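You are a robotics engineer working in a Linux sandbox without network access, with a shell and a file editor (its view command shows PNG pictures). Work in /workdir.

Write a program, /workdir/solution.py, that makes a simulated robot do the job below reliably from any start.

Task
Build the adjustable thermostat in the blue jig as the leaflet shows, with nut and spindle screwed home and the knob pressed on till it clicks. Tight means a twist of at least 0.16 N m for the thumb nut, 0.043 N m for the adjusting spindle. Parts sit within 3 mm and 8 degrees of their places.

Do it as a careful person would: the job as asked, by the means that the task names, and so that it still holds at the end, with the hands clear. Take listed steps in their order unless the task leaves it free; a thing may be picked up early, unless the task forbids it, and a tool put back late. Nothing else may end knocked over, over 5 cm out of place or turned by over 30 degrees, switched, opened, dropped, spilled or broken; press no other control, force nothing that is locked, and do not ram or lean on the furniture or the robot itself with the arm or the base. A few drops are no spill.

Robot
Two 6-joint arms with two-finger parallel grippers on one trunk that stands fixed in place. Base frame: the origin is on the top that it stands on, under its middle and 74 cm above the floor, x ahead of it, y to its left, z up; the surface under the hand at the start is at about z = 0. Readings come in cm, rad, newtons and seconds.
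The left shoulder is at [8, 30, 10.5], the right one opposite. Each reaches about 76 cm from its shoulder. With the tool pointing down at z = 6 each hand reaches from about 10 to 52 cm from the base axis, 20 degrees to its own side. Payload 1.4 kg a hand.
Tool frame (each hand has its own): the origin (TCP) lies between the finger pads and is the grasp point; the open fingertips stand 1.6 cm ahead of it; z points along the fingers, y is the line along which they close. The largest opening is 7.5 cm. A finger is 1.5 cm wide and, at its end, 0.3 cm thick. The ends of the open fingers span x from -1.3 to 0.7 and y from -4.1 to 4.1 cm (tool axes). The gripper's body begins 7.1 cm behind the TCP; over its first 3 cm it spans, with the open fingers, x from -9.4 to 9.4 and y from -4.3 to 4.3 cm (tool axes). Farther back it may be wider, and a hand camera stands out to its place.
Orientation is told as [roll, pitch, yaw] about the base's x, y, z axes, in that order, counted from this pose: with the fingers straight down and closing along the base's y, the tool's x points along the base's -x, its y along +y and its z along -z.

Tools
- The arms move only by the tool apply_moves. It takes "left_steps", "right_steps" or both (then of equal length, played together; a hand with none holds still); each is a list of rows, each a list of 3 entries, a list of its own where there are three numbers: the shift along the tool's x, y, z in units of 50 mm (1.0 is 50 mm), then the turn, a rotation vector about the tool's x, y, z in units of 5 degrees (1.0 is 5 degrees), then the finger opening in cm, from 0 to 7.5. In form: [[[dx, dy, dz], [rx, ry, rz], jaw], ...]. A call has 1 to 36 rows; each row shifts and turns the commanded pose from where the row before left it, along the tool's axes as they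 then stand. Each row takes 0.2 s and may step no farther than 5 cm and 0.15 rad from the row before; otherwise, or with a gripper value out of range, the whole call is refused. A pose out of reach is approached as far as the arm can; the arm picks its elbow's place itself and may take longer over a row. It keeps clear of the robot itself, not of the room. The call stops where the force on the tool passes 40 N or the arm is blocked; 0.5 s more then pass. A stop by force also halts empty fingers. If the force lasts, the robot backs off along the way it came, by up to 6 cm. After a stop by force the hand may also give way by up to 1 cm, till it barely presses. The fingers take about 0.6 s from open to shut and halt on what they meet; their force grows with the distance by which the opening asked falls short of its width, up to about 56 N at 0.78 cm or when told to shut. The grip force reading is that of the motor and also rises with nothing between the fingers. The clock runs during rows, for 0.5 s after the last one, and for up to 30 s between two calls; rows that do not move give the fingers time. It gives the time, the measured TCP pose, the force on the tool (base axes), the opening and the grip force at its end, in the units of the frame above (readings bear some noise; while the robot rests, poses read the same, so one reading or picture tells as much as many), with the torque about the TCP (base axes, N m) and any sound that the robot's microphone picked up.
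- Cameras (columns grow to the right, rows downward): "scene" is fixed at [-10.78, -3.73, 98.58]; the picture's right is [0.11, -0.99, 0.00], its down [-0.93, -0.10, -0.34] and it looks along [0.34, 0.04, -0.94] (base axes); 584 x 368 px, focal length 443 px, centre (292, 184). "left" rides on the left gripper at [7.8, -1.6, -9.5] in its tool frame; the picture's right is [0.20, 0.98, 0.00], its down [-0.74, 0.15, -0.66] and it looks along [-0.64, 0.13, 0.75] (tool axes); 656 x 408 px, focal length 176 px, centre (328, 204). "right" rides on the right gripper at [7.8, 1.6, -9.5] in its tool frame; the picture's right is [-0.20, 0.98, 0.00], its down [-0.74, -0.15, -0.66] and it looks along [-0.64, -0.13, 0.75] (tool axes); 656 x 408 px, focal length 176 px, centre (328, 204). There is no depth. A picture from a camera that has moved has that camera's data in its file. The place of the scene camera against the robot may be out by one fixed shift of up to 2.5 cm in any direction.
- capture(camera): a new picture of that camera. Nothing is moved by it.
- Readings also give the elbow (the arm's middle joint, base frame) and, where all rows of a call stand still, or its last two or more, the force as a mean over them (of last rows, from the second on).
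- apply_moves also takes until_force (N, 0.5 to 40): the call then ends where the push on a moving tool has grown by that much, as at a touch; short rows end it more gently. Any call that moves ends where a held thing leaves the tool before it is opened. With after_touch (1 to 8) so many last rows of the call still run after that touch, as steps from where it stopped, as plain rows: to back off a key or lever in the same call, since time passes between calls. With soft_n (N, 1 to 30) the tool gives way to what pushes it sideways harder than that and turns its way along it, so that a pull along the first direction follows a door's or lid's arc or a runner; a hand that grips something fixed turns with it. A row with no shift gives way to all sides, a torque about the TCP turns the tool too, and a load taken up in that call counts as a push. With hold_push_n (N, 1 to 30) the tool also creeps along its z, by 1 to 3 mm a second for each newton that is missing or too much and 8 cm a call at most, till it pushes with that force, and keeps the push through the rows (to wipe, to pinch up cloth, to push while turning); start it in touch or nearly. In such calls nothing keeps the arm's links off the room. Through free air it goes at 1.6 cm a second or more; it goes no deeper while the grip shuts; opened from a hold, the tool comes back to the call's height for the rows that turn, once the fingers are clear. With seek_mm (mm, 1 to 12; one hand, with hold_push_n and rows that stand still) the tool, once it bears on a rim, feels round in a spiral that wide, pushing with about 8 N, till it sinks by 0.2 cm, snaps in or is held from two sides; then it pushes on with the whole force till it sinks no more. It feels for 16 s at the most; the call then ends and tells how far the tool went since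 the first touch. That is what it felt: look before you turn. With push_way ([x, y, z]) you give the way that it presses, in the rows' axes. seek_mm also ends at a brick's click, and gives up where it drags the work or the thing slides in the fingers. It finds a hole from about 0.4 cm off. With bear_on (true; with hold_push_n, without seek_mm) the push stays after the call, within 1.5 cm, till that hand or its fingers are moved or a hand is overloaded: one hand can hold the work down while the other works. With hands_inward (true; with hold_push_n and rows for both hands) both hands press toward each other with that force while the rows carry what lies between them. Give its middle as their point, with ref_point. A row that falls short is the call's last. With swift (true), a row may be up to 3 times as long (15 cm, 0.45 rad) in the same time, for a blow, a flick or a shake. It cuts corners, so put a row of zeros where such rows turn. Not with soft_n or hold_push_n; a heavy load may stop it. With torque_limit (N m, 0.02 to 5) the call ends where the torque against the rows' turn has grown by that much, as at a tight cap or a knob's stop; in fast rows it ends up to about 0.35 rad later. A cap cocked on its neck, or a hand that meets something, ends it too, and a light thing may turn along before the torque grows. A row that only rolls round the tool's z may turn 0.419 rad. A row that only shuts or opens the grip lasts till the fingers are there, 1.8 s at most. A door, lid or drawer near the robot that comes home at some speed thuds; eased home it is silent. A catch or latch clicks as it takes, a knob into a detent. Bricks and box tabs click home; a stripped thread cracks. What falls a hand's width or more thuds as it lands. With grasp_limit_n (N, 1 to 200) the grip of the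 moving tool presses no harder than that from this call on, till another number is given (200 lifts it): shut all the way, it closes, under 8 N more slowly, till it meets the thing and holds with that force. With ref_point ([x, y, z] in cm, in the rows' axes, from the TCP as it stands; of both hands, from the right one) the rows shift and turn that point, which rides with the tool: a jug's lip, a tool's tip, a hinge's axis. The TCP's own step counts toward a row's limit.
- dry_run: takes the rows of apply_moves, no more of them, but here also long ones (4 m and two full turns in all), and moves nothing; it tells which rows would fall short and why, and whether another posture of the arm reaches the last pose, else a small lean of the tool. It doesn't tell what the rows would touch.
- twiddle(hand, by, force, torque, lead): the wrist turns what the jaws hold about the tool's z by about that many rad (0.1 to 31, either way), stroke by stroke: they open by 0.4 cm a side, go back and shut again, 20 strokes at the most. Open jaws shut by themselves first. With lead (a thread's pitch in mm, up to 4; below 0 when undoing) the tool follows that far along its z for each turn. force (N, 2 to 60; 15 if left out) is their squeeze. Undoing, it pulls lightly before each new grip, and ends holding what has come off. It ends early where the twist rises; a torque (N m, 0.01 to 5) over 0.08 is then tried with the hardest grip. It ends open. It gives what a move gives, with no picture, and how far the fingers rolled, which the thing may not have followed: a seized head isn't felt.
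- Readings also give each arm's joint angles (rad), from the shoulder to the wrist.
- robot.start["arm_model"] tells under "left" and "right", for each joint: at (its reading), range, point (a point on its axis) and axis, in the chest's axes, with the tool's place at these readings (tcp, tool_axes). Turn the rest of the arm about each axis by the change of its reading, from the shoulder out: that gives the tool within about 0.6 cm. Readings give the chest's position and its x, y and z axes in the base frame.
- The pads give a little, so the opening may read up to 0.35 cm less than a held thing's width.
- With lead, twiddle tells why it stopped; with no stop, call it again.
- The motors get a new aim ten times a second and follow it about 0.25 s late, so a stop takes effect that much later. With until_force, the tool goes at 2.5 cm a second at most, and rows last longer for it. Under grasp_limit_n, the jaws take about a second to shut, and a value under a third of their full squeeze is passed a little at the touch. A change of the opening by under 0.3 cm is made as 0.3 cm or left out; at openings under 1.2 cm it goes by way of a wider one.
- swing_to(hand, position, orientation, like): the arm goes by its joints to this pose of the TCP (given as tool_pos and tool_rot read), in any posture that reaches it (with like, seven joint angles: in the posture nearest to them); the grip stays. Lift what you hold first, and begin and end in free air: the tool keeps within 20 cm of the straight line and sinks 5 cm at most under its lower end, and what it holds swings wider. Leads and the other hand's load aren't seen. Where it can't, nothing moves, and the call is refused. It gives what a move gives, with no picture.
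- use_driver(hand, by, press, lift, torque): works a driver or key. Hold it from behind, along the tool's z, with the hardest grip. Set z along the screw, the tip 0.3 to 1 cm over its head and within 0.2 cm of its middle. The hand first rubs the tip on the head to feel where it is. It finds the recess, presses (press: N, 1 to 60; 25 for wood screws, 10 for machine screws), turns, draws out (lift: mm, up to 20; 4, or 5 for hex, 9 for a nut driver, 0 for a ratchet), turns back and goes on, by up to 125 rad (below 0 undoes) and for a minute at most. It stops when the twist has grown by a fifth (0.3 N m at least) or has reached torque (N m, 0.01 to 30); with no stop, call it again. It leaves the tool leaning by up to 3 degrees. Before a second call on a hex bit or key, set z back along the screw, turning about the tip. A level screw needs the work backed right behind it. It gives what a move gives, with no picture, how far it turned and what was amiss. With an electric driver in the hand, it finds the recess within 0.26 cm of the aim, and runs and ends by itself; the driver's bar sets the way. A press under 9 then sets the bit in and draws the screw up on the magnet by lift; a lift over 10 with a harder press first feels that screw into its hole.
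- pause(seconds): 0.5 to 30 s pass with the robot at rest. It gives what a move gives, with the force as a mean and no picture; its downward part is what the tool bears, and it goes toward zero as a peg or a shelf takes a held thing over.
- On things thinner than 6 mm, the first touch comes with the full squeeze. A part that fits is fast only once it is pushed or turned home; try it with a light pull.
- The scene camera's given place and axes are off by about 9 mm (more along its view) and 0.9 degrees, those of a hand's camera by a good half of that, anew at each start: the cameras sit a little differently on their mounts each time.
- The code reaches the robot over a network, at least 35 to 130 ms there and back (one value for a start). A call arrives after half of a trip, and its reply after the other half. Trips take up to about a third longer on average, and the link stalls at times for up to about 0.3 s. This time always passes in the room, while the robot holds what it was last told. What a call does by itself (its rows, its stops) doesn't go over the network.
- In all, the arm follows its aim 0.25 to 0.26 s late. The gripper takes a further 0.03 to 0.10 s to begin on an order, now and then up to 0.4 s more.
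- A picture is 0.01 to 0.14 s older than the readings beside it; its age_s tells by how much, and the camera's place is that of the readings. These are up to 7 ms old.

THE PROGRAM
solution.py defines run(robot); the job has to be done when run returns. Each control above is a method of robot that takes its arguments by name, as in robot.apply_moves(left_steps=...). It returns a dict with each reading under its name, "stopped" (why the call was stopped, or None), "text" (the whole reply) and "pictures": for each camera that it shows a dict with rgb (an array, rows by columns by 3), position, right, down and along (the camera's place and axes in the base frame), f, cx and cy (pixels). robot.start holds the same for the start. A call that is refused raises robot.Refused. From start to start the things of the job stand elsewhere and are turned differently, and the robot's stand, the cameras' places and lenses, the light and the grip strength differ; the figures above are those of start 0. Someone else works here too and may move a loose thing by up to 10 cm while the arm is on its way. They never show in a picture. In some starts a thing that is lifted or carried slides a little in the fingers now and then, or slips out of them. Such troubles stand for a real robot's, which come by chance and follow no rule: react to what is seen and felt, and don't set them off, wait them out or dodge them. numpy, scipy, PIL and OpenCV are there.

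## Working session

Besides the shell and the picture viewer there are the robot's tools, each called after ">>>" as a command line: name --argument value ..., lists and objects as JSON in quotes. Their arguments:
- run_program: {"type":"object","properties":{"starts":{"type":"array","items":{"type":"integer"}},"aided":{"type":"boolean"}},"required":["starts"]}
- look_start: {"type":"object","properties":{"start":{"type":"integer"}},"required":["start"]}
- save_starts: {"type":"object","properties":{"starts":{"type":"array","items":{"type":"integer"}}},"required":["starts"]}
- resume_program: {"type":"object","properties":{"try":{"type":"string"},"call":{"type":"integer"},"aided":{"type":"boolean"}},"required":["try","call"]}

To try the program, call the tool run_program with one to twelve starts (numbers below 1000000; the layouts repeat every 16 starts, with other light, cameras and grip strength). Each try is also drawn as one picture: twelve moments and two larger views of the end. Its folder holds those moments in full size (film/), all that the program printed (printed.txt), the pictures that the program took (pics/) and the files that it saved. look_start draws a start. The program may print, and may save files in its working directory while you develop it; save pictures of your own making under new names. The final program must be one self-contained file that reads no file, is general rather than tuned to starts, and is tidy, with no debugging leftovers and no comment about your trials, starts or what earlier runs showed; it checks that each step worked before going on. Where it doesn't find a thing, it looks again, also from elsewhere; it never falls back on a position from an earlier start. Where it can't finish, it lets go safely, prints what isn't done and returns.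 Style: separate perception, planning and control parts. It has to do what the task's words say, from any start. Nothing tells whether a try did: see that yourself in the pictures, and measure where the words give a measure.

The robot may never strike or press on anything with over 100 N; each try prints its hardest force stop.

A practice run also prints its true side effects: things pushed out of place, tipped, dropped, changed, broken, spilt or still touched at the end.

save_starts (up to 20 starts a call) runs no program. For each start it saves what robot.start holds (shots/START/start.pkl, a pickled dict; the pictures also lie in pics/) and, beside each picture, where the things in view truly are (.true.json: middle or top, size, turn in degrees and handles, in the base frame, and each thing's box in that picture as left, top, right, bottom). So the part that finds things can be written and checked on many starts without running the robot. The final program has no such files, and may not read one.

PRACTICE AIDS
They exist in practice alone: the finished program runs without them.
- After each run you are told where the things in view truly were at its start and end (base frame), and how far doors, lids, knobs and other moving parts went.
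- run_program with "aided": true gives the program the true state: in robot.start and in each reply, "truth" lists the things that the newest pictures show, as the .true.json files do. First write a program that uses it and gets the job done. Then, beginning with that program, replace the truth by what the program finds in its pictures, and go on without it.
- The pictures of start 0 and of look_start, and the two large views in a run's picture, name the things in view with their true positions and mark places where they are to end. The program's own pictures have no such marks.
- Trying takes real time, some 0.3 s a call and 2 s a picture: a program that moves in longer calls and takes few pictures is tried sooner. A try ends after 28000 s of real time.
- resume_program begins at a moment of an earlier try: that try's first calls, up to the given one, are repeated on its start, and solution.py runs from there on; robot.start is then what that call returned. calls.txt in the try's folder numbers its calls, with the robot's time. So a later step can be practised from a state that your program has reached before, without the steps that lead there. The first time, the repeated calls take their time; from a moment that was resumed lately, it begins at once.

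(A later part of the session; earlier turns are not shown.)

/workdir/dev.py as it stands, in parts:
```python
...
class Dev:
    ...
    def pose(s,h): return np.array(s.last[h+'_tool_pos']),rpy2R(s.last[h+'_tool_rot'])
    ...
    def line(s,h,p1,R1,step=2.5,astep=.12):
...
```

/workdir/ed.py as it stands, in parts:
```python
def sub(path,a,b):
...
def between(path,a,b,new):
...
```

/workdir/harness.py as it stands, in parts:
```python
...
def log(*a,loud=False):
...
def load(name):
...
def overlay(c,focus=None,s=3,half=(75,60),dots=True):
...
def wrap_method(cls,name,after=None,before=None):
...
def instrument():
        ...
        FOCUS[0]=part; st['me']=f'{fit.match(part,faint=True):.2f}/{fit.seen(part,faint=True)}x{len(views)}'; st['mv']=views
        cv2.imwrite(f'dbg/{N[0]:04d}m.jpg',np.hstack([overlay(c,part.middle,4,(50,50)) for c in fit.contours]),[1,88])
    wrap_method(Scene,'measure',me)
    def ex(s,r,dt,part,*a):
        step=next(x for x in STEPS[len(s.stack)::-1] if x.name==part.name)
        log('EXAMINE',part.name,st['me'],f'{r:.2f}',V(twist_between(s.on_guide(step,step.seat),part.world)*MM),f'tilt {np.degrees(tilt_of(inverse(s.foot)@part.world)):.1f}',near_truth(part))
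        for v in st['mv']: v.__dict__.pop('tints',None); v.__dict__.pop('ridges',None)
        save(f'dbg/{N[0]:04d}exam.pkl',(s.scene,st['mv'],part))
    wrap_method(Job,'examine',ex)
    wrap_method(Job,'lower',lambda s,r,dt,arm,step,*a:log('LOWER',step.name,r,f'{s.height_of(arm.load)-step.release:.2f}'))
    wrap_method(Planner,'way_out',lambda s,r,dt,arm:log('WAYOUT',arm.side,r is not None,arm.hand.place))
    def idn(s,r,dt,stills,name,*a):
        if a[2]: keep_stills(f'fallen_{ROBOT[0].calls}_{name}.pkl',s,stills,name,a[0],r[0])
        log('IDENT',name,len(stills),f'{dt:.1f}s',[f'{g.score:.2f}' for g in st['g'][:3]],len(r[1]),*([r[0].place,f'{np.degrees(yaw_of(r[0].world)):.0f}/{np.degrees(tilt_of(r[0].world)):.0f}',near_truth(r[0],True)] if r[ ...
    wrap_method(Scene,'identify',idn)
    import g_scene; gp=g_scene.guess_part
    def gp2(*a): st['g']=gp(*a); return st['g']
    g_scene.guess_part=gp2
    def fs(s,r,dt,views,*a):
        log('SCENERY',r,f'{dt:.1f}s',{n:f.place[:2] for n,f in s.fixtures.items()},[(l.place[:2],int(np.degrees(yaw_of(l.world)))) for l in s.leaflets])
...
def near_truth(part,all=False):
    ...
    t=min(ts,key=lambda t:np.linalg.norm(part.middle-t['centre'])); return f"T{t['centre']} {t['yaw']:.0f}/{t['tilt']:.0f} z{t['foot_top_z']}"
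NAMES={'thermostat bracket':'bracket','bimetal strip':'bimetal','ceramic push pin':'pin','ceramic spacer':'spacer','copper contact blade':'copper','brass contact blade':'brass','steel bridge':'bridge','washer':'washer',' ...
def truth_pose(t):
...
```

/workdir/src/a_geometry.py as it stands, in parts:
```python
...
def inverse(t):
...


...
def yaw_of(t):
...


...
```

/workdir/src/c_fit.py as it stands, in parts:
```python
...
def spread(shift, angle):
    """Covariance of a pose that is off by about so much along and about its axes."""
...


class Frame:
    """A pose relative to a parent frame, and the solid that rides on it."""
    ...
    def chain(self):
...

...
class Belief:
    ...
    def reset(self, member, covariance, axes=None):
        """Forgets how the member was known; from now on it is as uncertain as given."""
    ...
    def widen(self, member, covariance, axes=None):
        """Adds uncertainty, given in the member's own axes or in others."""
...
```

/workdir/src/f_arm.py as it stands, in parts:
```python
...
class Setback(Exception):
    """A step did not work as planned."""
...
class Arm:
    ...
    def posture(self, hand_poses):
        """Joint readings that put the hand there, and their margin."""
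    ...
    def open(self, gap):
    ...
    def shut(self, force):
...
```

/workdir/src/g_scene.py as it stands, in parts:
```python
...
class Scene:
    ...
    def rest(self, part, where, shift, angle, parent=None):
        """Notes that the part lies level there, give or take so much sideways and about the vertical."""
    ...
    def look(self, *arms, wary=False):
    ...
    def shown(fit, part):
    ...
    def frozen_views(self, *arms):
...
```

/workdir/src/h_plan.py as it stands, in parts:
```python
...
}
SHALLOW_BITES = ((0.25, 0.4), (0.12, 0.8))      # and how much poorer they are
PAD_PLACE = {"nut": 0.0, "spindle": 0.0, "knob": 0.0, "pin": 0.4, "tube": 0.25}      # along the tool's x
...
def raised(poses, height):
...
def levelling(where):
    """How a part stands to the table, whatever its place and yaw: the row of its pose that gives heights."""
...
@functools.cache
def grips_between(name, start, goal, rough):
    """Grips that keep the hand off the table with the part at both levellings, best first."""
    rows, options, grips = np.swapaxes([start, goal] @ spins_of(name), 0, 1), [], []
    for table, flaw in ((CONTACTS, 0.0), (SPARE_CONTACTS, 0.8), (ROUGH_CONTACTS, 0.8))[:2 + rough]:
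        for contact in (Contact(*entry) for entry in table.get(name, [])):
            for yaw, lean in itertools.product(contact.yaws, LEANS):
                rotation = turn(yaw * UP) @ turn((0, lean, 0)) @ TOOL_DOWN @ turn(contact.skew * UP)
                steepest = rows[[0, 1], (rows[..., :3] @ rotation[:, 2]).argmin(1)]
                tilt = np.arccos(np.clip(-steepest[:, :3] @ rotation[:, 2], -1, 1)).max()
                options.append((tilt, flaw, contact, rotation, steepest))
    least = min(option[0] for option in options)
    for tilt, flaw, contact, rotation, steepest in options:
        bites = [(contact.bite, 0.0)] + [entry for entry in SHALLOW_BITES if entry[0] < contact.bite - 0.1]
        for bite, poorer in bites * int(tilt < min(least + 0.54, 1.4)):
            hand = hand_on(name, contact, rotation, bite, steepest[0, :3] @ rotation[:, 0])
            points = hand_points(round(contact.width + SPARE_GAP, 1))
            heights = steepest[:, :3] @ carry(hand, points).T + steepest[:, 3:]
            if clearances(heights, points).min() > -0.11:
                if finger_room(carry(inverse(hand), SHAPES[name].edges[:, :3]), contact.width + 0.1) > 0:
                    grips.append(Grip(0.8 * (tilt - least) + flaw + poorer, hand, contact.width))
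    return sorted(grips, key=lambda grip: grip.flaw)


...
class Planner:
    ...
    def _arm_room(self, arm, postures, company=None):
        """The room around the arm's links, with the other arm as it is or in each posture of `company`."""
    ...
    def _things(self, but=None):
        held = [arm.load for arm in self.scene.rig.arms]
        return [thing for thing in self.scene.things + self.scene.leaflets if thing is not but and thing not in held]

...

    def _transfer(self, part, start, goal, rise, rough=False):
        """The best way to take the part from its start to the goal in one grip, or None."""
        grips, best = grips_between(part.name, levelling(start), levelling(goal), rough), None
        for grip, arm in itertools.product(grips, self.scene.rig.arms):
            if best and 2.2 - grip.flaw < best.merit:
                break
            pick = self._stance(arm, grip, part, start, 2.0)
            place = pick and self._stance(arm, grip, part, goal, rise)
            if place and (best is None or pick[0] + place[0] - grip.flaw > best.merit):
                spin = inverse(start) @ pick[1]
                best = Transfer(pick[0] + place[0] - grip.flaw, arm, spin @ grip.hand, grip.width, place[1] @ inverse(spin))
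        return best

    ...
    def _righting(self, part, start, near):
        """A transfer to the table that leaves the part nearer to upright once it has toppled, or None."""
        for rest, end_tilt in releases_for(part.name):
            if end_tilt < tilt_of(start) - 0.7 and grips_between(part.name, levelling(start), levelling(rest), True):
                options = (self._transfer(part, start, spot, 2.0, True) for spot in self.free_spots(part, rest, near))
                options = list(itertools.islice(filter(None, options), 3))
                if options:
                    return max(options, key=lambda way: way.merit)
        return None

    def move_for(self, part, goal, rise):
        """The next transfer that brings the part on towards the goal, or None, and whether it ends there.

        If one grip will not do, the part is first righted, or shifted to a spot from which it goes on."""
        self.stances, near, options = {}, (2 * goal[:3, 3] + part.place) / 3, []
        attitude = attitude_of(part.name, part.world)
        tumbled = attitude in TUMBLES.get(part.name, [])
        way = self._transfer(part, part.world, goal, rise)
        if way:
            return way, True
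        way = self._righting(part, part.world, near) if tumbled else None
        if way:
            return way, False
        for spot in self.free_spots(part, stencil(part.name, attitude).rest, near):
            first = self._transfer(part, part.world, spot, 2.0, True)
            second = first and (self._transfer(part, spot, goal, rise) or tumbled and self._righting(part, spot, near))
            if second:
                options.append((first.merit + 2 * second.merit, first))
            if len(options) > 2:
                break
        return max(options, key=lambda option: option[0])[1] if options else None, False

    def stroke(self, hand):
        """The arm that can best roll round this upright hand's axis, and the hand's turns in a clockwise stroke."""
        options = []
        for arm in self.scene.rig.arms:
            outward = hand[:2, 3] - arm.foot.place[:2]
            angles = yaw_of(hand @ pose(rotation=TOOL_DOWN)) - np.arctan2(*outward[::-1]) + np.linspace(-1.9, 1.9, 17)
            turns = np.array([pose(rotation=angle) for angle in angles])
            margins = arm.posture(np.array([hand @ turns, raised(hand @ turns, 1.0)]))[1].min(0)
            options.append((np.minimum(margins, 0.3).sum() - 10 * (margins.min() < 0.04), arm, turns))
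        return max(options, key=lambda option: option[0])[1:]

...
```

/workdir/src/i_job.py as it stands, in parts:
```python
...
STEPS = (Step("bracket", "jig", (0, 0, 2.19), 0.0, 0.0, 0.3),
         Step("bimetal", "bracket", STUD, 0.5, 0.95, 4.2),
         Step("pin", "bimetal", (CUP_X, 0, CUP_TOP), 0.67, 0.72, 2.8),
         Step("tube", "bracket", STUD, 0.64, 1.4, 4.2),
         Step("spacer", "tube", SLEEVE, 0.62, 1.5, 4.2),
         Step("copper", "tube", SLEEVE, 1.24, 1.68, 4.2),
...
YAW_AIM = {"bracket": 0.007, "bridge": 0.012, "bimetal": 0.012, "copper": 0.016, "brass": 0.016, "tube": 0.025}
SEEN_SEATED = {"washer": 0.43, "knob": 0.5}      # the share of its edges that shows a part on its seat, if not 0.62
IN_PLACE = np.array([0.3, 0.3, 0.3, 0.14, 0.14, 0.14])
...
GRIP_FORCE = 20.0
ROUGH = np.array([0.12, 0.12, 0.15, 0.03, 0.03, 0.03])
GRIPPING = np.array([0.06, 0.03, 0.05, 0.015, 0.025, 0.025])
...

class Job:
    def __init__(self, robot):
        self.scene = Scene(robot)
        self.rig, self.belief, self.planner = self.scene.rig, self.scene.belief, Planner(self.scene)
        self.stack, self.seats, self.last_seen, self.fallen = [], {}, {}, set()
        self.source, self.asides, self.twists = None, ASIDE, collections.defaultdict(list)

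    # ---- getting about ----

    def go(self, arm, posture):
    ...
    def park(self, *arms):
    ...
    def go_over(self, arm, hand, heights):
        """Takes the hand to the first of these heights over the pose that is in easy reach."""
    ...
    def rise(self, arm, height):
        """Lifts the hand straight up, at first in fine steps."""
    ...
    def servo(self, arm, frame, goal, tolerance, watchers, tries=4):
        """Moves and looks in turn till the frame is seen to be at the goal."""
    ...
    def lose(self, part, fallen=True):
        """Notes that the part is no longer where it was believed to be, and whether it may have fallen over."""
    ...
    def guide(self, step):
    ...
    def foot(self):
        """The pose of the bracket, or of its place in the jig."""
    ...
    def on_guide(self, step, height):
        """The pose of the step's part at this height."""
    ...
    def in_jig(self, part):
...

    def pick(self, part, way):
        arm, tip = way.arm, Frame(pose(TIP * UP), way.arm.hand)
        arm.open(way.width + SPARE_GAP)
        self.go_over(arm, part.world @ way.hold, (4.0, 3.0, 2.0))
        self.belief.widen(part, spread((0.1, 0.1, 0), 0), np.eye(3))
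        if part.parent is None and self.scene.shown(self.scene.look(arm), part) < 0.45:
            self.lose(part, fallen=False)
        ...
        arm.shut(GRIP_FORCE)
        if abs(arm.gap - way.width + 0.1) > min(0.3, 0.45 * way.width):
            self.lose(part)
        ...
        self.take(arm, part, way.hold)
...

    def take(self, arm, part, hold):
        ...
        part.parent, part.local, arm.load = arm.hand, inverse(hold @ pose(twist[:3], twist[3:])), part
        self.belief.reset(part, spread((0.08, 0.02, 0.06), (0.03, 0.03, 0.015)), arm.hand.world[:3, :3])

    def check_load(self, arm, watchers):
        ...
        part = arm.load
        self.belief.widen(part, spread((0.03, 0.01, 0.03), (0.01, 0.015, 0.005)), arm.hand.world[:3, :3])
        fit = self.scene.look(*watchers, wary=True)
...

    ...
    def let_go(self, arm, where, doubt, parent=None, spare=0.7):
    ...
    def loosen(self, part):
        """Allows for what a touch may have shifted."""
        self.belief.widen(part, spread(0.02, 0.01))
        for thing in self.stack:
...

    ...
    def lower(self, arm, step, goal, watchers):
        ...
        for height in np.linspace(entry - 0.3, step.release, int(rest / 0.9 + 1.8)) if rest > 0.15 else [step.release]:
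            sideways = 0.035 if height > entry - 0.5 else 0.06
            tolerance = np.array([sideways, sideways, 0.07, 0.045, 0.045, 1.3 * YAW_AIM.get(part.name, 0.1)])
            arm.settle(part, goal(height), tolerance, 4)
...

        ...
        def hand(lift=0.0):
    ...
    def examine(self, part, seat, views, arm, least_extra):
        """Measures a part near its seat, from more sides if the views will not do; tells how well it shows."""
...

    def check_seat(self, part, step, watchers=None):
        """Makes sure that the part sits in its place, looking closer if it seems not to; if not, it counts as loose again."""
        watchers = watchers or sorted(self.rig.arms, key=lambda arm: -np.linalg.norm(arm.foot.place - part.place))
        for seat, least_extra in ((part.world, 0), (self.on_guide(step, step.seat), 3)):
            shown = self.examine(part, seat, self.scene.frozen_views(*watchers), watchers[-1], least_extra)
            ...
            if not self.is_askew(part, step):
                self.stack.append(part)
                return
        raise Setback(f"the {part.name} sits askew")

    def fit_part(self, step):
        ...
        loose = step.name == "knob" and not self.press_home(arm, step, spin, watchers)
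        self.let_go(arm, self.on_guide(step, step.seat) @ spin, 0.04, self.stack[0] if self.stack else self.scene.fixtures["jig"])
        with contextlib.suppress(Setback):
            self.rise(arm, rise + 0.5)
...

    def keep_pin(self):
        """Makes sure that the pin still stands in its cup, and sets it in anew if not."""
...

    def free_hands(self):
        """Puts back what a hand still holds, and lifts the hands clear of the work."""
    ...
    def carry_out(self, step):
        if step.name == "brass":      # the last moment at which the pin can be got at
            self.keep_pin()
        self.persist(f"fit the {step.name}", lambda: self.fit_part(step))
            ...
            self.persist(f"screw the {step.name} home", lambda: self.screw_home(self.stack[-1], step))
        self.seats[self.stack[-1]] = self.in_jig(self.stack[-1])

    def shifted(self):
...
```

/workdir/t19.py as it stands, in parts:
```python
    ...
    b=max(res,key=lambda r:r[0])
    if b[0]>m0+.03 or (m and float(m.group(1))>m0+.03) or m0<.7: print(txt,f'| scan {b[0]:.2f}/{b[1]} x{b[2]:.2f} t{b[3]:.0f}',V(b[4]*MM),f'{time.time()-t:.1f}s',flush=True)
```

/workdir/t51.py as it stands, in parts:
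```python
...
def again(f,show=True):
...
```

```bash
cd /workdir && for r in runs/041_*; do echo "== $r"; cat $r/printed.txt | cut -c1-150 | uniq -c | head -12; done; grep -n "washer" old/*/h_plan.py | grep "1.41" | cut -c1-120
```

```text
== runs/041_start61
      1 The thermostat is built.
== runs/041_start62
      2 Trying again to thread the tube on: the tube does not go onto the bracket.
      1 Trying again to fit the tube: the tube does not go onto the bracket.
      1 Trying again to fit the tube: the tube is not where it was.
      1 The thermostat is built.
== runs/041_start63
      1 Trying again to fit the brass: the brass has slid too far up between the fingers.
      1 Trying again to fit the spindle: the spindle is not where it was.
      1 The thermostat is built.
== runs/041_start64
      1 Trying again to fit the spindle: the spindle is not where it was.
      1 All parts are fitted, but not in place any more: pin.
== runs/041_start65
      1 Trying again to fit the bimetal: the left arm was stopped: stopped in row 5 (left hand): the held thing left the tool; the commanded pose is now the m
      1 Trying again to fit the washer: the right arm was stopped: stopped in row 1 (right hand): the held thing left the tool; the commanded pose is now the 
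      1 Stopped, as the washer is nowhere to be seen. Not done: washer, nut, spindle, ring, knob.
== runs/041_start66
      2 Trying again to fit the brass: the brass has slid too far up between the fingers.
      1 The thermostat is built.
== runs/041_start67
      1 The thermostat is built.
== runs/041_start68
      1 The thermostat is built.
== runs/041_start69
      1 Trying again to fit the bimetal: the fingers missed the bimetal.
      2 Trying again to thread the tube on: the tube does not go onto the bracket.
      1 Trying again to fit the tube: the tube does not go onto the bracket.
      1 The thermostat is built.
== runs/041_start70
      1 Trying again to fit the bimetal: the fingers missed the bimetal.
      1 Trying again to fit the spacer: the spacer is not where it was.
      1 The thermostat is built.
== runs/041_start71
      2 Trying again to thread the tube on: the tube does not go onto the bracket.
      1 Trying again to fit the tube: the tube does not go onto the bracket.
      1 Trying again to fit the brass: the brass has slid too far up between the fingers.
      1 The thermostat is built.
== runs/041_start72
      1 The thermostat is built.
old/src_0410/h_plan.py:22:    "washer": [(0, 0.09, 0.15, 1.41, ONE)], "nut": [(0, 0.9, 0.45, 2.4, ONE)],
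old/src_0930/h_plan.py:20:    "washer": [(0, 0.09, 0.1, 1.41, (0,))], "nut": [(0, 0.9, 0.42, 2.4, (0,))],
old/src_1130/h_plan.py:20:    "washer": [(0, 0.09, 0.1, 1.41, (0,))], "nut": [(0, 0.9, 0.42, 2.4, (0,))],
old/src_1200/h_plan.py:20:    "washer": [(0, 0.09, 0.1, 1.41, (0,))], "nut": [(0, 0.9, 0.42, 2.4, (0,))],
old/src_1300/h_plan.py:20:    "washer": [(0, 0.09, 0.1, 1.41, (0,))], "nut": [(0, 0.9, 0.42, 2.4, (0,))],
old/src_1330/h_plan.py:20:    "washer": [(0, 0.09, 0.1, 1.41, (0,))], "nut": [(0, 0.9, 0.42, 2.4, (0,))],
old/src_1700/h_plan.py:20:    "washer": [(0, 0.09, 0.15, 1.41, (0,))], "nut": [(0, 0.9, 0.45, 2.4, (0,))],
old/src_1800/h_plan.py:20:    "washer": [(0, 0.09, 0.15, 1.41, (0,))], "nut": [(0, 0.9, 0.45, 2.4, (0,))],
old/src_1930/h_plan.py:22:    "washer": [(0, 0.09, 0.15, 1.41, ONE)], "nut": [(0, 0.9, 0.45, 2.4, ONE)],
old/src_2010/h_plan.py:22:    "washer": [(0, 0.09, 0.15, 1.41, ONE)], "nut": [(0, 0.9, 0.45, 2.4, ONE)],
old/src_2320/h_plan.py:22:    "washer": [(0, 0.09, 0.15, 1.41, ONE)], "nut": [(0, 0.9, 0.45, 2.4, ONE)],
old/src_before_find/h_plan.py:20:    "washer": [(0, 0.09, 0.1, 1.41, (0,))], "nut": [(0, 0.9, 0.42, 2.4, (0,))],
```

```bash
cd /workdir && cat > t64.py <<'E'
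from harness import *
import glob
ims=[]
for f in ['runs/042_start69/dbg/0077load.pkl','runs/042_start69/dbg/0095load.pkl']:
    s,views,part=load(f)
    fit=s.fit(views)
    row=[]
    for v in views:
        cs=[c for c in fit.contours if c.view is v]
        row+= [overlay(cs,part.middle,10,(18,22),False),overlay(cs,part.middle,10,(18,22))]
    ims.append(np.hstack(row))
cv2.imwrite('v/m.png',np.vstack(ims))
E
./py t64.py
```

```text
Traceback (most recent call last):
  File "/workdir/t64.py", line 5, in <module>
    s,views,part=load(f)
                 ~~~~^^^
  File "/workdir/harness.py", line 42, in load
    with open(name,'rb') as f: return U(f).load()
         ~~~~^^^^^^^^^^^
FileNotFoundError: [Errno 2] No such file or directory: 'runs/042_start69/dbg/0095load.pkl'
```

View /workdir/v/m.png

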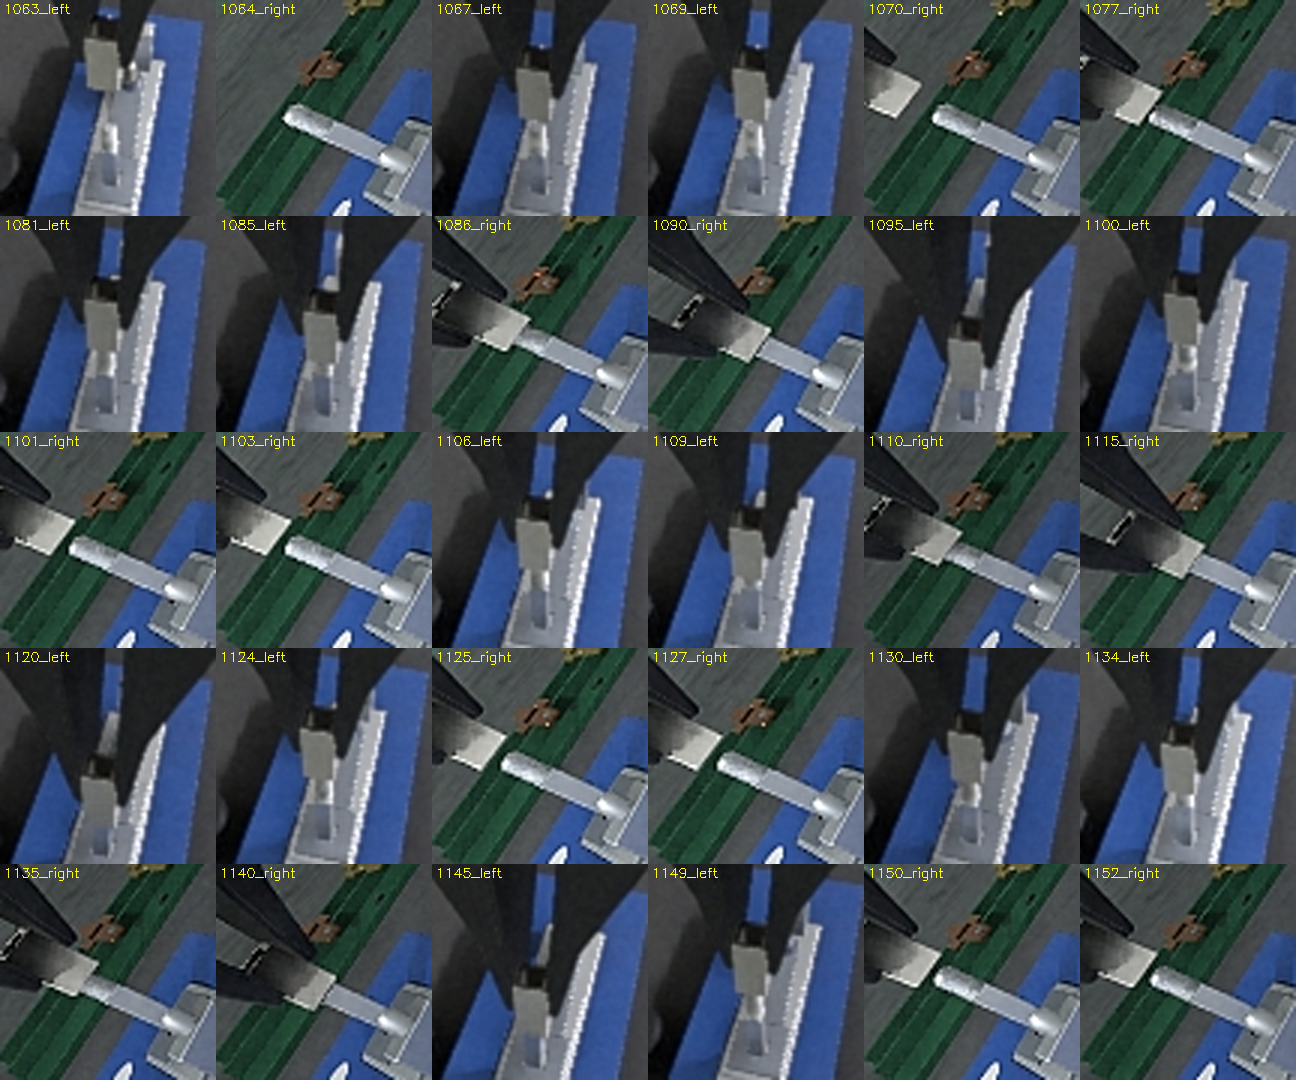

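```bash
cd /workdir && sed -i 's/0095load/0096load/' t64.py && ./py t64.py
```

```text
(no output)
```

View /workdir/v/m.png

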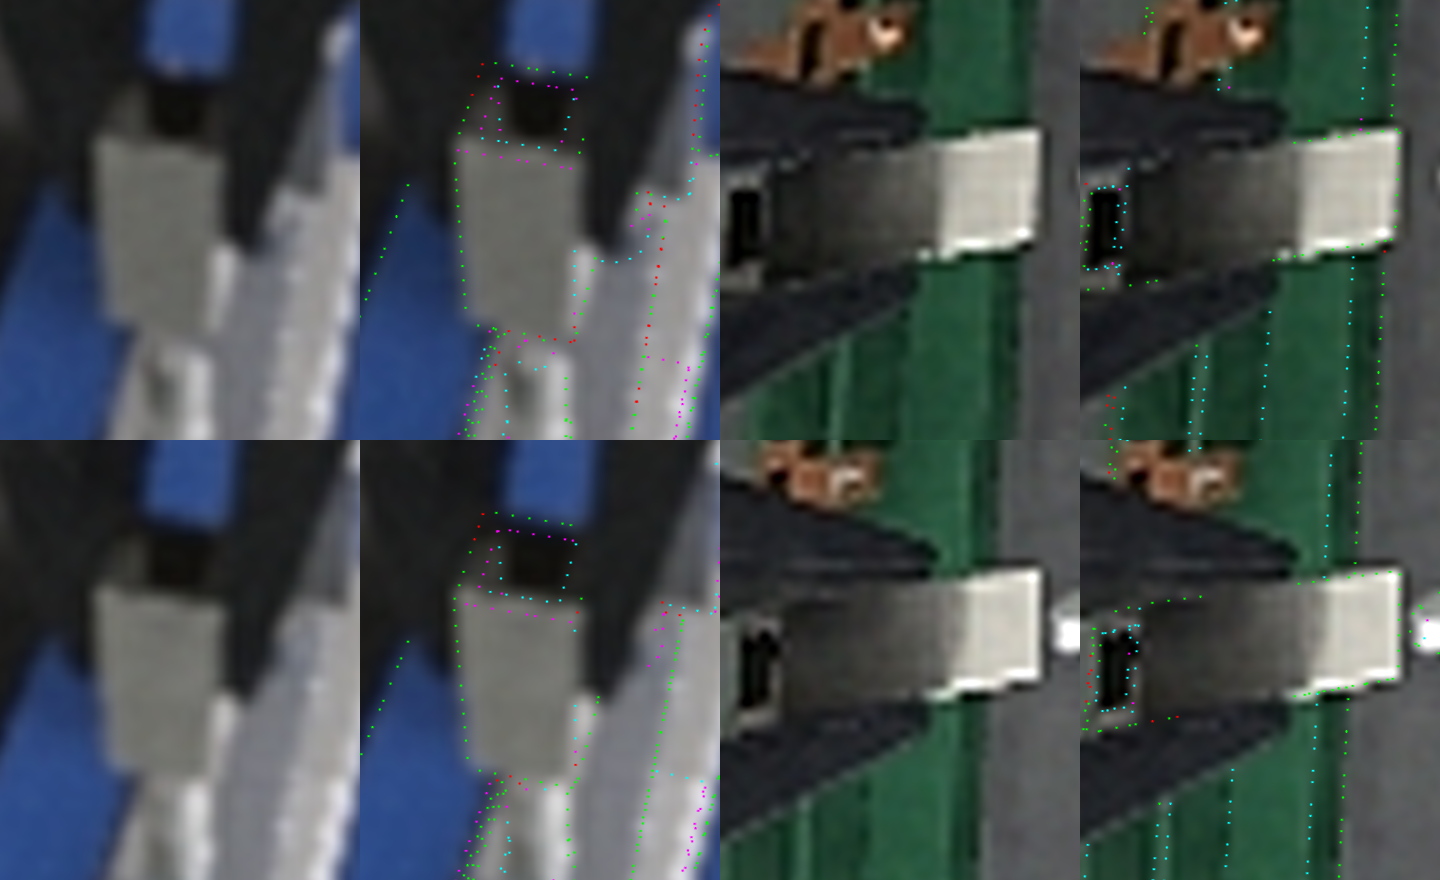

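```bash
cd /workdir && cat src/d_find.py | sed -n '/^def resting_places/,$p' | head -230; grep -n "^def \|^class \|^[A-Z_, ]* = " src/d_find.py; cat ed.py
```

```text
def resting_places(area, fixtures, shape, props):
    """Points of the area on the table, on the fixtures' ledges, and wherever the props may hold a part up."""
    shifts = CELL * np.array([(0, 0), (0.5, 0), (0, 0.5), (0.5, 0.5)][:4 if shape.radius < 2 else 1])
    layers = [(area & ~footprint(fixtures), 0.0)]
    for fixture in fixtures:
        for level in LEVELS[fixture.name]:
            ledge = footprint([fixture])
            if level == PEG_SEAT:
                pegs = carry(fixture.world, at_level(np.array(BOARD_PEGS), 0.0))[:, :2]
                ledge &= np.linalg.norm(CELLS[:, :, None] - pegs, axis=-1).min(-1) < 1.4
            layers.append((area & ledge, level))
    heights = heights_under(at_level(CELLS, 0.0).reshape(-1, 3), props).reshape(area.shape)
    for level in np.arange(0.8, heights.max(), 0.8):
        layers.append((area & (heights < level + 0.4) & grown(heights > level - 0.4, shape.radius), level))
    return np.vstack([at_level(CELLS[mask] + shift, level) for mask, level in layers for shift in shifts])


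def likely_poses(stills, name, attitude, places, count=20):
    """The poses at which the part's tints show in it and not around it, best first."""
    pattern = stencil(name, attitude)
    probes = slice(pattern.probes)
    shown = tints_at(stills, places[:, None] + pattern.points[probes], pattern.tints[probes], pattern.facing[probes])[0].max(1)
    places = places[np.argsort(-shown)[:min((shown > 0.08).sum(), 2000 * pattern.probes)]]
    period = 2 * np.pi if attitude == "lying" else np.pi / 12 if name in ROUND else np.pi / 2 if name == "tube" else 2 * np.pi
    yaws = np.arange(0, period - 0.01, np.pi / 12)
    place, yaw = np.indices((len(places), len(yaws))).reshape(2, -1)
    poses = np.array([pose(rotation=angle) for angle in yaws])[yaw]
    poses[:, :3, 3], yaws = places[place], yaws[yaw]
    for stride, keep in ((4, 1500), (1, 500)):
        contrast = pattern.contrast(stills, poses, stride)
        best = np.argsort(-contrast)[:min(keep, (contrast > 0.08).sum())]
        poses, yaws = poses[best], yaws[best]
    found = []
    while len(poses) and len(found) < count:
        found.append(poses[0] @ pattern.rest)
        apart = np.abs(poses[:, :3, 3] - poses[0, :3, 3]) > [0.8, 0.8, 0.1]
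        distinct = apart.any(1) | (np.abs(wrap(yaws - yaws[0], period)) > 0.6)
        poses, yaws = poses[distinct], yaws[distinct]
    return found


def appraise(stills, name, attitude, where, others, level, fallen):
    """Fits a part near this pose to the stills that show it best; edges and tints make up the score."""
    belief, pattern = Belief(), stencil(name, attitude)
    on_rails = abs(carry(where, carry(inverse(pattern.rest), np.zeros(3)))[2] - RAIL_TOP) < 0.01
    sink, lean = (0.25, 0.12) if not level else (0.12, 0.085) if on_rails else (0.02, 0.005)
    part = belief.reset(Frame(where, None, SHAPES[name], name), spread(0.0, 0.0))
    belief.widen(part, spread((0.33, 0.33, sink), (lean, lean, 0.12)), np.eye(3))
    laid, inner = where @ inverse(pattern.rest), slice(pattern.INNER)
    sharpness = np.array([np.minimum(still.sample(carry(laid, pattern.points[inner]), pattern.facing[inner])[1], 12).mean()
                          for still in stills])
    views = [copy.copy(stills[k]) for k in np.argsort(-sharpness)[:4] if sharpness[k] > 0.55 * sharpness.max()]
    if not views:
        return Guess(0.0, where, level)
    for view in views:
        view.camera = belief.reset(Frame(view.camera.world), spread(0.05, 0.003))
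    fit = Fit(belief, [(view, [part]) for view in views], others)
    edges = min(fit.match(part) / CLARITY.get(name, 1.0), 1.0) * fit.seen(part) / (fit.seen(part) + 4)
    tints = min(pattern.contrast(stills, (part.world @ inverse(pattern.rest))[None])[0], 0.85)
    found, due = sum(contour.tally_mark(part) for contour in fit.contours) if fallen and name in MARKS else (0, 0)
    return Guess(edges + 0.5 * tints + 0.5 * (found - 0.5 * due) / (due + 12), part.world, level)


def is_alike(name, first, second):
    """Whether the part looks the same at both poses."""
    step, middle = inverse(first) @ second, SHAPES[name].middle
    turned = tilt_of(step) if name in (*ROUND, "tube") else np.linalg.norm(turn_of(step[:3, :3]))
    return np.linalg.norm(carry(step, middle) - middle) < 0.6 and (turned < 0.4 or turned > 2.7 and name in REVERSIBLE)


def rise_between(shape, first, second):
    """How much higher or lower a part's corners are at one pose than at the other, at most."""
    return np.abs((first - second)[2] @ np.c_[shape.edges[::4, :3], np.ones(len(shape.edges[::4]))].T).max()


def settled(guess, shape, props):
    """The guess, laid flat if it all but lies on the table; else it counts less the more it floats or is sunk in."""
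    flat, points = draped(shape, guess.where, []), carry(guess.where, shape.edges[:, :3])
    if rise_between(shape, flat, guess.where) < 0.3:
        return Guess(guess.score - 0.03, flat, True)
    gap = min(points[:, 2].min(), *(prop.shape.distance(carry(inverse(prop.world), points), 1.0).min() for prop in props))
    return guess._replace(score=guess.score - 0.05 - 0.4 * abs(gap))


def guess_part(stills, name, places, others, props):
    """The distinct poses that a part may have, best first; if there are props, it has fallen among them."""
    guesses, shape = [], SHAPES[name]
    for attitude in attitudes_of(name, bool(props)):
        for rank, where in enumerate(likely_poses(stills, name, attitude, places)):
            if rank > 5 and max(guess.score for guess in guesses) > SURE:
                break
            lodged = draped(shape, where, props) if props else where
            level = rise_between(shape, lodged, where) < 0.15
            for start in (where, lodged)[:2 - level]:
                guess = appraise(stills, name, attitude, start, others, level, bool(props))
                guesses.append(guess if level else settled(guess, shape, props))
    guesses.sort(key=lambda guess: -guess.score)
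    return [guess for k, guess in enumerate(guesses) if not any(is_alike(name, guess.where, g.where) for g in guesses[:k])]
6:CELL = 0.5
7:CELLS = np.stack(np.meshgrid(np.arange(-6, 70, CELL), np.arange(-76, 76, CELL), indexing="ij"), -1)
8:SQUARE_ON = -np.pi / 2       # the yaw of something that faces the robot
9:FAR_EDGE = 54.0              # nothing farther ahead can be picked up
12:def at_level(places, level):
16:def box_sum(layer, size):
22:def distances_to(mask):
26:def grown(mask, by):
30:def around(point, radius):
34:def at_cells(layer, points):
40:def footprint(things):
48:class Still(View):
50:    COARSE = 4
84:def tints_at(stills, points, tints=slice(None), facing=UP):
95:def covered(stills, level):
106:def find_fixtures(stills):
123:def find_leaflets(stills):
153:def find_strangers(stills, things):
166:BY_SIZE = ("bracket", "bridge", "bimetal", "copper", "brass", "spindle", "spacer", "ring", "nut", "knob", "washer", "tube", "pin")
167:CLARITY = {"knob": 0.75, "nut": 0.88}      # the share of their edges that show at best
168:POSSIBLE, LIKELY, SURE = 0.6, 0.97, 1.12      # scores of guesses
169:LEVELS = {"jig": (2.19,), "board": (BOARD_TOP, PEG_SEAT), "rack": (RACK_FLOOR, RAIL_TOP)}
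172:def attitudes_of(name, fallen):
176:def attitude_of(name, where):
181:def heights_under(points, things):
188:def grounded(shape, where):
193:def draped(shape, where, things):
204:class Stencil:
206:    INNER = 24
254:def resting_places(area, fixtures, shape, props):
271:def likely_poses(stills, name, attitude, places, count=20):
295:def appraise(stills, name, attitude, where, others, level, fallen):
317:def is_alike(name, first, second):
324:def rise_between(shape, first, second):
329:def settled(guess, shape, props):
338:def guess_part(stills, name, places, others, props):
def sub(path,a,b):
    s=open(path).read(); assert s.count(a)==1,(path,a,s.count(a)); open(path,'w').write(s.replace(a,b))
def between(path,a,b,new):
    s=open(path).read(); i=s.index(a); j=s.index(b,i) if b else len(s); open(path,'w').write(s[:i]+new+s[j:])
A,B,C,D,E_,F,G,H,I=('src/'+n+'.py' for n in 'a_geometry b_models c_fit d_find e_kinematics f_arm g_scene h_plan i_job'.split())
```

```bash
cd /workdir && sed -n 166,253p src/d_find.py; ls runs/041_start65 runs/041_start65/pics 2>/dev/null | head -20; ls runs/041_start65/pics | wc -l
```

```text
BY_SIZE = ("bracket", "bridge", "bimetal", "copper", "brass", "spindle", "spacer", "ring", "nut", "knob", "washer", "tube", "pin")
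CLARITY = {"knob": 0.75, "nut": 0.88}      # the share of their edges that show at best
POSSIBLE, LIKELY, SURE = 0.6, 0.97, 1.12      # scores of guesses
LEVELS = {"jig": (2.19,), "board": (BOARD_TOP, PEG_SEAT), "rack": (RACK_FLOOR, RAIL_TOP)}


def attitudes_of(name, fallen):
    return ["lying" if name == "spindle" else "upright"] + fallen * TUMBLES.get(name, [])


def attitude_of(name, where):
    """The attitude that is nearest to this pose."""
    return max(attitudes_of(name, True), key=lambda attitude: turn(ATTITUDES[attitude])[2] @ where[2, :3])


def heights_under(points, things):
    """How high the table or the things reach at these points, seen from above."""
    eye = np.r_[points[:, :2].mean(0), 1000.0]
    rays = unit(points - eye)
    return np.maximum(eye[2] + rays[:, 2] * first_hits(things, eye, rays)[0], 0.0)


def grounded(shape, where):
    """The pose, shifted up or down till the part touches the table."""
    return pose(-carry(where, shape.edges[:, :3])[:, 2].min() * UP) @ where


def draped(shape, where, things):
    """The pose in which a part that is laid there comes to rest on the table and the things."""
    for freedom in (0.3, 0.2, 0.1, 0.03, 0.0):
        points, middle = carry(where, shape.edges[::2, :3]), carry(where, shape.edges[:, :3].mean(0))
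        rises = np.c_[np.ones(len(points)), np.cross(points - middle, UP)[:, :2]]
        lift, *tilt = linprog([1, 0, 0], -rises, points[:, 2] - heights_under(points, things),
                              bounds=[(None, None)] + 2 * [(-freedom, freedom)]).x
        where = pose(middle + lift * UP, (*tilt, 0)) @ pose(-middle) @ where
    return where


class Stencil:
    """Points on a part at rest over the origin and around it, the way they face, and the part's tints."""
    INNER = 24

    def __init__(self, name, attitude):
        shape, step, random = SHAPES[name], 0.05, np.random.default_rng(0)
        rest = pose(rotation=ATTITUDES[attitude])
        rest = rest if attitude == "upright" else draped(shape, rest, [])
        corners = carry(rest, shape.edges[:, :3])
        low, high = corners.min(0), corners.max(0)
        places = np.stack(np.meshgrid(*(np.arange(low[k] - 1, high[k] + 1, step) for k in (0, 1))), -1)
        eye = np.array([0, 0, 500.0])
        rays = unit(at_level(places, 0.0).reshape(-1, 3) - eye)
        distance, _, piece = first_hits([Frame(rest, None, shape)], eye, rays)
        solid = np.isfinite(distance).reshape(places.shape[:2])
        depth, gap = (cv2.distanceTransform(np.uint8(mask), cv2.DIST_L2, 5).ravel() * step for mask in (solid, ~solid))
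        inner = np.r_[depth.argmax(), random.choice(np.flatnonzero(depth > min(0.1, 0.6 * depth.max())), self.INNER - 1)]
        outer = random.choice(np.flatnonzero((gap > 0.35) & (gap < 0.6)), 20)
        tops = eye + rays[inner] * distance[inner, None]
        origin = np.r_[tops[0, :2], 0.0]
        self.rest, self.probes = pose(-origin) @ rest, 1
        self.points = np.vstack([tops, at_level(places.reshape(-1, 2)[outer], np.median(tops[:, 2]))]) - origin
        self.facing = np.tile(UP, (len(self.points), 1))
        self.tints = np.array([TINT_OF.get(shape.pieces[k].paint, BLACK) for k in piece[np.r_[inner, 20 * [inner[0]]]]])
        if name == "knob":
            self._use_upright_faces(*shape.box[1, 1:], attitude == "lying")

    def _use_upright_faces(self, radius, length, lying):
        """For a glossy round part, whose upper faces shine like the table."""
        count, inner = np.arange(len(self.points)), np.arange(len(self.points))[:, None] < self.INNER
        outward = np.c_[np.cos(2.4 * count), np.sin(2.4 * count), 0 * count]
        if lying:
            points, facing = 0.6 * radius * outward + np.outer(count % 2 * length, UP), np.outer(count % 2 * 2 - 1, UP)
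        else:
            points, facing = radius * outward + np.outer(0.5 + count % 3 / 4, UP), outward
        self.points = np.where(inner, carry(self.rest, points), (radius + 0.6) * outward)
        self.facing, self.probes = np.where(inner, facing @ self.rest[:3, :3].T, unit(outward + UP)), 5

    def contrast(self, stills, poses, stride=1):
        """How much more the part's tints show in it than around it, with the stencil at each of these poses."""
        points, facing = carry_all(poses, self.points[::stride]), self.facing[::stride] @ np.swapaxes(poses[:, :3, :3], 1, 2)
        shown, seen = tints_at(stills, points, self.tints[::stride], facing)
        inner, outer = (((shown * seen)[:, some].sum(1) + guess) / (seen[:, some].sum(1) + 1)
                        for some, guess in ((slice(self.INNER // stride), 0.2), (slice(self.INNER // stride, None), 0.2)))
        return inner - outer


stencil = functools.cache(Stencil)


runs/041_start65:
calls.txt
film.png
printed.txt
solution.py
0ls: cannot access 'runs/041_start65/pics': No such file or directory
```

```bash
cd /workdir && cp -r src old/src_2230 && cat > e_tmp.py <<'E'
from ed import *
# ---- slim parts
sub(I,'''SEEN_SEATED = {''','''TILT_AIM = {"tube": 0.025}      # along its guide, if not 0.045
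SEEN_SEATED = {''')
sub(I,'''class Job:
''','''def slack(part, shift, angle):
    """How a part may be off in the fingers; a slim one's lean gets less play, as the fingers' shadow misleads about it."""
    return spread(shift, np.multiply(angle, (0.5, 0.3, 1) if part.name in ("pin", "tube") else 1))


class Job:
''')
sub(I,'self.belief.reset(part, spread((0.08, 0.02, 0.06), (0.03, 0.03, 0.015)), arm','self.belief.reset(part, slack(part, (0.08, 0.02, 0.06), (0.03, 0.03, 0.015)), arm')
sub(I,'self.belief.widen(part, spread((0.03, 0.01, 0.03), (0.01, 0.015, 0.005)), arm','self.belief.widen(part, slack(part, (0.03, 0.01, 0.03), (0.01, 0.015, 0.005)), arm')
sub(I,'self.belief.widen(part, spread(0.02, 0.01))','self.belief.widen(part, slack(part, 0.02, 0.01))')
sub(I,'''            sideways = 0.035 if height > entry - 0.5 else 0.06
            tolerance = np.array([sideways, sideways, 0.07, 0.045, 0.045,''','''            sideways, tilt = (0.035, 0.045) if height > entry - 0.5 else (0.06, TILT_AIM.get(part.name, 0.045))
            tolerance = np.array([sideways, sideways, 0.07, tilt, tilt,''')
# ---- straightening
sub(H,'''SHALLOW_BITES =''','''# The holds that serve each purpose, and how much poorer they are.
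HOLDS = {"fit": [(CONTACTS, 0.0), (SPARE_CONTACTS, 0.8)],
         "shift": [(CONTACTS, 0.0), (SPARE_CONTACTS, 0.8), (ROUGH_CONTACTS, 0.8)],
         "straighten": [({"bimetal": [(CUP_X + 0.1, 0.55, 0.3, 1.2, (np.pi, np.pi - 0.2, np.pi + 0.2))]}, 0.0)]}
SHALLOW_BITES =''')
sub(H,'def grips_between(name, start, goal, rough):','def grips_between(name, start, goal, purpose):')
sub(H,'((CONTACTS, 0.0), (SPARE_CONTACTS, 0.8), (ROUGH_CONTACTS, 0.8))[:2 + rough]','HOLDS[purpose]')
sub(H,'def _transfer(self, part, start, goal, rise, rough=False):','def _transfer(self, part, start, goal, rise, purpose="fit"):')
sub(H,'levelling(goal), rough), None','levelling(goal), purpose), None')
sub(H,'levelling(rest), True):','levelling(rest), "shift"):')
sub(H,'self._transfer(part, start, spot, 2.0, True)','self._transfer(part, start, spot, 2.0, "shift")')
sub(H,'self._transfer(part, part.world, spot, 2.0, True)','self._transfer(part, part.world, spot, 2.0, "shift")')
sub(H,'''if thing is not but and thing not in held]''','''if but not in thing.chain() and thing not in held]''')
sub(H,'''    def stroke(self, hand):''','''    def pinch(self, part, where):
        """The best hold that brings a part in line with this pose by shutting on it, or None."""
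        self.stances = {}
        return self._transfer(part, where, where, 4.0, "straighten")

    def stroke(self, hand):''')
between(I,'    def pick(self, part, way):','        if abs(arm.gap - way.width','''    def close_on(self, arm, hand):
        """Takes the open hand down to the pose that `hand` gives, and shuts it."""
        tip = Frame(pose(TIP * UP), arm.hand)
        for height, tolerance in ((1.6, ROUGH), (0.7, ROUGH * [1, 0.5, 1, 1, 1, 1]), (0.0, GRIPPING)):
            self.servo(arm, tip, lambda: raised(hand() @ tip.local, height), tolerance, [arm], 3)
        arm.shut(GRIP_FORCE)

    def pick(self, part, way):
        arm = way.arm
        arm.open(way.width + SPARE_GAP)
        self.go_over(arm, part.world @ way.hold, (4.0, 3.0, 2.0))
        self.belief.widen(part, spread((0.1, 0.1, 0), 0), np.eye(3))
        if part.parent is None and self.scene.shown(self.scene.look(arm), part) < 0.45:
            self.lose(part, fallen=False)
            raise Setback(f"the {part.name} is not where it was")
        self.close_on(arm, lambda: part.world @ way.hold)
''')
sub(I,'''        self.let_go(arm, self.on_guide(step, step.seat) @ spin, 0.04, self.stack[0] if self.stack else self.scene.fixtures["jig"])
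''','''        bearer = self.guide(step) if step.name in ("bracket", "pin") else self.stack[0]
        self.let_go(arm, self.on_guide(step, step.seat) @ spin, 0.04, bearer)
''')
sub(I,'''    def check_seat(self, part, step, watchers=None):
        """Makes sure that the part sits in its place, looking closer if it seems not to; if not, it counts as loose again."""
        watchers = watchers or sorted(self.rig.arms, key=lambda arm: -np.linalg.norm(arm.foot.place - part.place))
''','''    def nearest_last(self, part):
        return sorted(self.rig.arms, key=lambda arm: -np.linalg.norm(arm.foot.place - part.place))

    def check_seat(self, part, step, watchers=None):
        """Makes sure that the part sits in its place, looking closer if it seems not to; if not, it counts as loose again."""
        watchers = watchers or self.nearest_last(part)
''')
sub(I,'''                self.stack.append(part)
                return
''','''                self.stack.append(part)
                self.seats[part] = self.in_jig(part)
                return
''')
sub(I,'''    def keep_pin(self):''','''    def straighten(self, strip, step):
        """Swings the strip into line by shutting the fingers on its cup."""
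        self.park(*self.rig.arms)
        way = self.planner.pinch(strip, self.on_guide(step, step.seat))
        if not way:
            raise Setback("there is no room for the fingers")
        way.arm.open(2.6)
        self.go_over(way.arm, way.goal @ way.hold, (4.5, 3.5))
        self.scene.look(way.arm)
        self.close_on(way.arm, lambda: self.on_guide(step, step.seat) @ way.hold)
        way.arm.open(2.2)
        self.scene.rest(strip, self.on_guide(step, step.seat), 0.04, 0.02, strip.parent)
        self.rise(way.arm, 4.5)

    def keep_strip(self):
        """Makes sure that the bimetal, which swings easily about the stud, still holds its cup in line."""
        strip, step = self.stack[1], STEPS[1]
        for allowed in (0.025, 0.04, 0.055):
            watchers = self.nearest_last(strip)
            try:
                self.examine(strip, strip.world, self.scene.frozen_views(*watchers), watchers[-1], 0)
                if abs(yaw_of(inverse(self.foot) @ strip.world)) < allowed:
                    return
                self.straighten(strip, step)
            except Setback as setback:
                print(f"The bimetal was not straightened: {setback}.")
                self.free_hands()

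    def keep_pin(self):''')
sub(I,'''      # the last moment at which the pin can be got at
''','''      # the last moment at which the cup and the pin can be got at
            self.keep_strip()
''')
sub(I,'''step))
        self.seats[self.stack[-1]] = self.in_jig(self.stack[-1])''','''step))
            self.seats[self.stack[-1]] = self.in_jig(self.stack[-1])''')
sub('harness.py',"""    wrap_method(Job,'examine',ex)
""","""    wrap_method(Job,'examine',ex)
    wrap_method(Job,'straighten',lambda s,r,dt,p,step:log('STRAIGHT',near_truth(p)),lambda s,p,step:log('PINCH',near_truth(p)))
    wrap_method(Planner,'pinch',lambda s,r,dt,p,w:log('pinchway',f'{dt:.1f}s',*([None] if r is None else [r.merit,r.arm.side,(w@r.hold)[:3,2],(w@r.hold)[:3,0]])))
""")
E
python3 e_tmp.py && cat > t65.py <<'E'
from harness import *
import glob
for f in sorted(glob.glob('runs/039_*/ck_7.pkl')+glob.glob('runs/034_*/ck_7.pkl')):
    job,calls,truth=load(f)
    for a in job.rig.arms:
        a.may_take=lambda q:True
    strip,pin=job.stack[1],next(p for p in job.stack if p.name=='pin'); pin.put(pin.world,strip)
    t=time.time(); w=job.on_guide(STEPS[1],.5)
    r=job.planner.pinch(strip,w)
    print(f[5:16],job.foot[:2,3],f'{np.degrees(yaw_of(inverse(job.foot)@strip.world)):.1f}',truth[('bimetal strip',)]['yaw'],f'{time.time()-t:.1f}s',None if r is None else (round(r.merit,2),r.arm.side,(w@r.hold)[:3,2],(w@r.hold)[:3,0],r.arm.posture(w@r.hold)[1].round(2),job.planner._arm_room(r.arm,r.arm.posture(w@r.hold)[0][None],[PARKED]).round(1)))
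E
./py t65.py 2>&1 | sed 's/np.float64//g; s/array//g'
```

```text
034_start36 [22.41 10.94] 2.9 -88.0 1.0s ((-1.36), 'right', ([-0.01,  0.  , -1.  ]), ([-0., -1., -0.]), (0.21), ([2.8]))
034_start37 [26.47  1.  ] 0.6 -89.0 0.9s ((-1.48), 'right', ([ 0.  , -0.09, -1.  ]), ([ 0.01, -1.  ,  0.09]), (0.33), ([2.8]))
034_start38 [26.73  1.02] 2.8 -88.0 0.8s None
034_start40 [22.25  6.08] 2.0 -88.0 0.7s ((-1.05), 'right', ([-0., -0., -1.]), ([ 0., -1.,  0.]), (0.35), ([2.8]))
034_start41 [23.2  15.84] 2.6 -87.0 0.7s ((-2.05), 'right', ([ 0.  ,  0.17, -0.98]), ([-0.02, -0.98, -0.17]), (0.16), ([2.8]))
034_start42 [26.89  0.83] 1.3 -89.0 0.6s ((-1.23), 'right', ([-0., -0., -1.]), ([-0.01, -1.  ,  0.  ]), (0.42), ([2.8]))
034_start43 [27.48 -4.29] 4.7 -86.0 0.7s ((-1.19), 'right', ([-0.,  0., -1.]), ([-0.02, -1.  , -0.  ]), (0.48), ([2.8]))
034_start45 [22.95  5.86] 2.9 -90.0 0.7s ((-1.05), 'right', ([ 0., -0., -1.]), ([-0., -1.,  0.]), (0.35), ([2.8]))
034_start47 [23.26 -9.28] -1.9 -92.0 0.9s ((-2.58), 'right', ([ 0.  ,  0.17, -0.98]), ([-0.02, -0.98, -0.17]), (0.59), ([2.8]))
034_start48 [27.92 11.27] 3.0 -87.0 0.8s ((-1.8), 'right', ([ 0.  ,  0.18, -0.98]), ([ 0.01, -0.98, -0.18]), (0.3), ([2.8]))
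039_start49 [27.75  1.06] 1.6 -88.0 0.9s ((-1.18), 'right', ([-0.  ,  0.01, -1.  ]), ([ 0.01, -1.  , -0.01]), (0.39), ([2.8]))
039_start50 [23.16  5.99] 2.0 -88.0 0.8s ((-1.63), 'right', ([-0.  ,  0.09, -1.  ]), ([ 0.  , -1.  , -0.09]), (0.42), ([2.8]))
039_start51 [22.6   5.89] 1.3 -88.0 0.7s ((-1.11), 'right', ([-0.,  0., -1.]), ([-0.01, -1.  , -0.  ]), (0.36), ([2.8]))
039_start52 [22.52 11.14] 2.5 -88.0 0.6s ((-1.43), 'right', ([-0.01,  0.  , -1.  ]), ([-0., -1., -0.]), (0.21), ([2.8]))
039_start53 [26.66  1.06] 1.9 -89.0 0.9s ((-1.02), 'right', ([-0.01, -0.  , -1.  ]), ([-0., -1.,  0.]), (0.41), ([2.8]))
039_start54 [26.71  1.07] 2.9 -87.0 1.0s ((-1.09), 'right', ([-0.01,  0.  , -1.  ]), ([ 0.01, -1.  , -0.  ]), (0.42), ([2.8]))
039_start55 [23.27  1.12] 4.3 -86.0 0.7s ((-1.19), 'right', ([-0., -0., -1.]), ([ 0.01, -1.  ,  0.  ]), (0.38), ([2.8]))
039_start56 [22.2   6.08] 3.4 -87.0 0.8s ((-1.18), 'right', ([-0.01, -0.  , -1.  ]), ([ 0., -1.,  0.]), (0.35), ([2.8]))
039_start57 [23.12 15.75] 1.8 -88.0 0.8s ((-2.05), 'right', ([-0.  ,  0.17, -0.98]), ([-0.02, -0.98, -0.17]), (0.16), ([2.8]))
039_start58 [26.95  0.75] 0.2 -89.0 0.9s ((-1.07), 'right', ([-0.01, -0.09, -1.  ]), ([-0.  , -1.  ,  0.09]), (0.32), ([2.8]))
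039_start59 [27.4  -4.37] 0.4 -90.0 1.0s ((-1.02), 'right', ([-0.01, -0.09, -1.  ]), ([-0.02, -1.  ,  0.09]), (0.4), ([2.8]))
039_start60 [22.62  5.8 ] -1.1 -92.0 0.6s ((-2.01), 'right', ([-0.01,  0.  , -1.  ]), ([-0., -1., -0.]), (0.36), ([2.8]))
```

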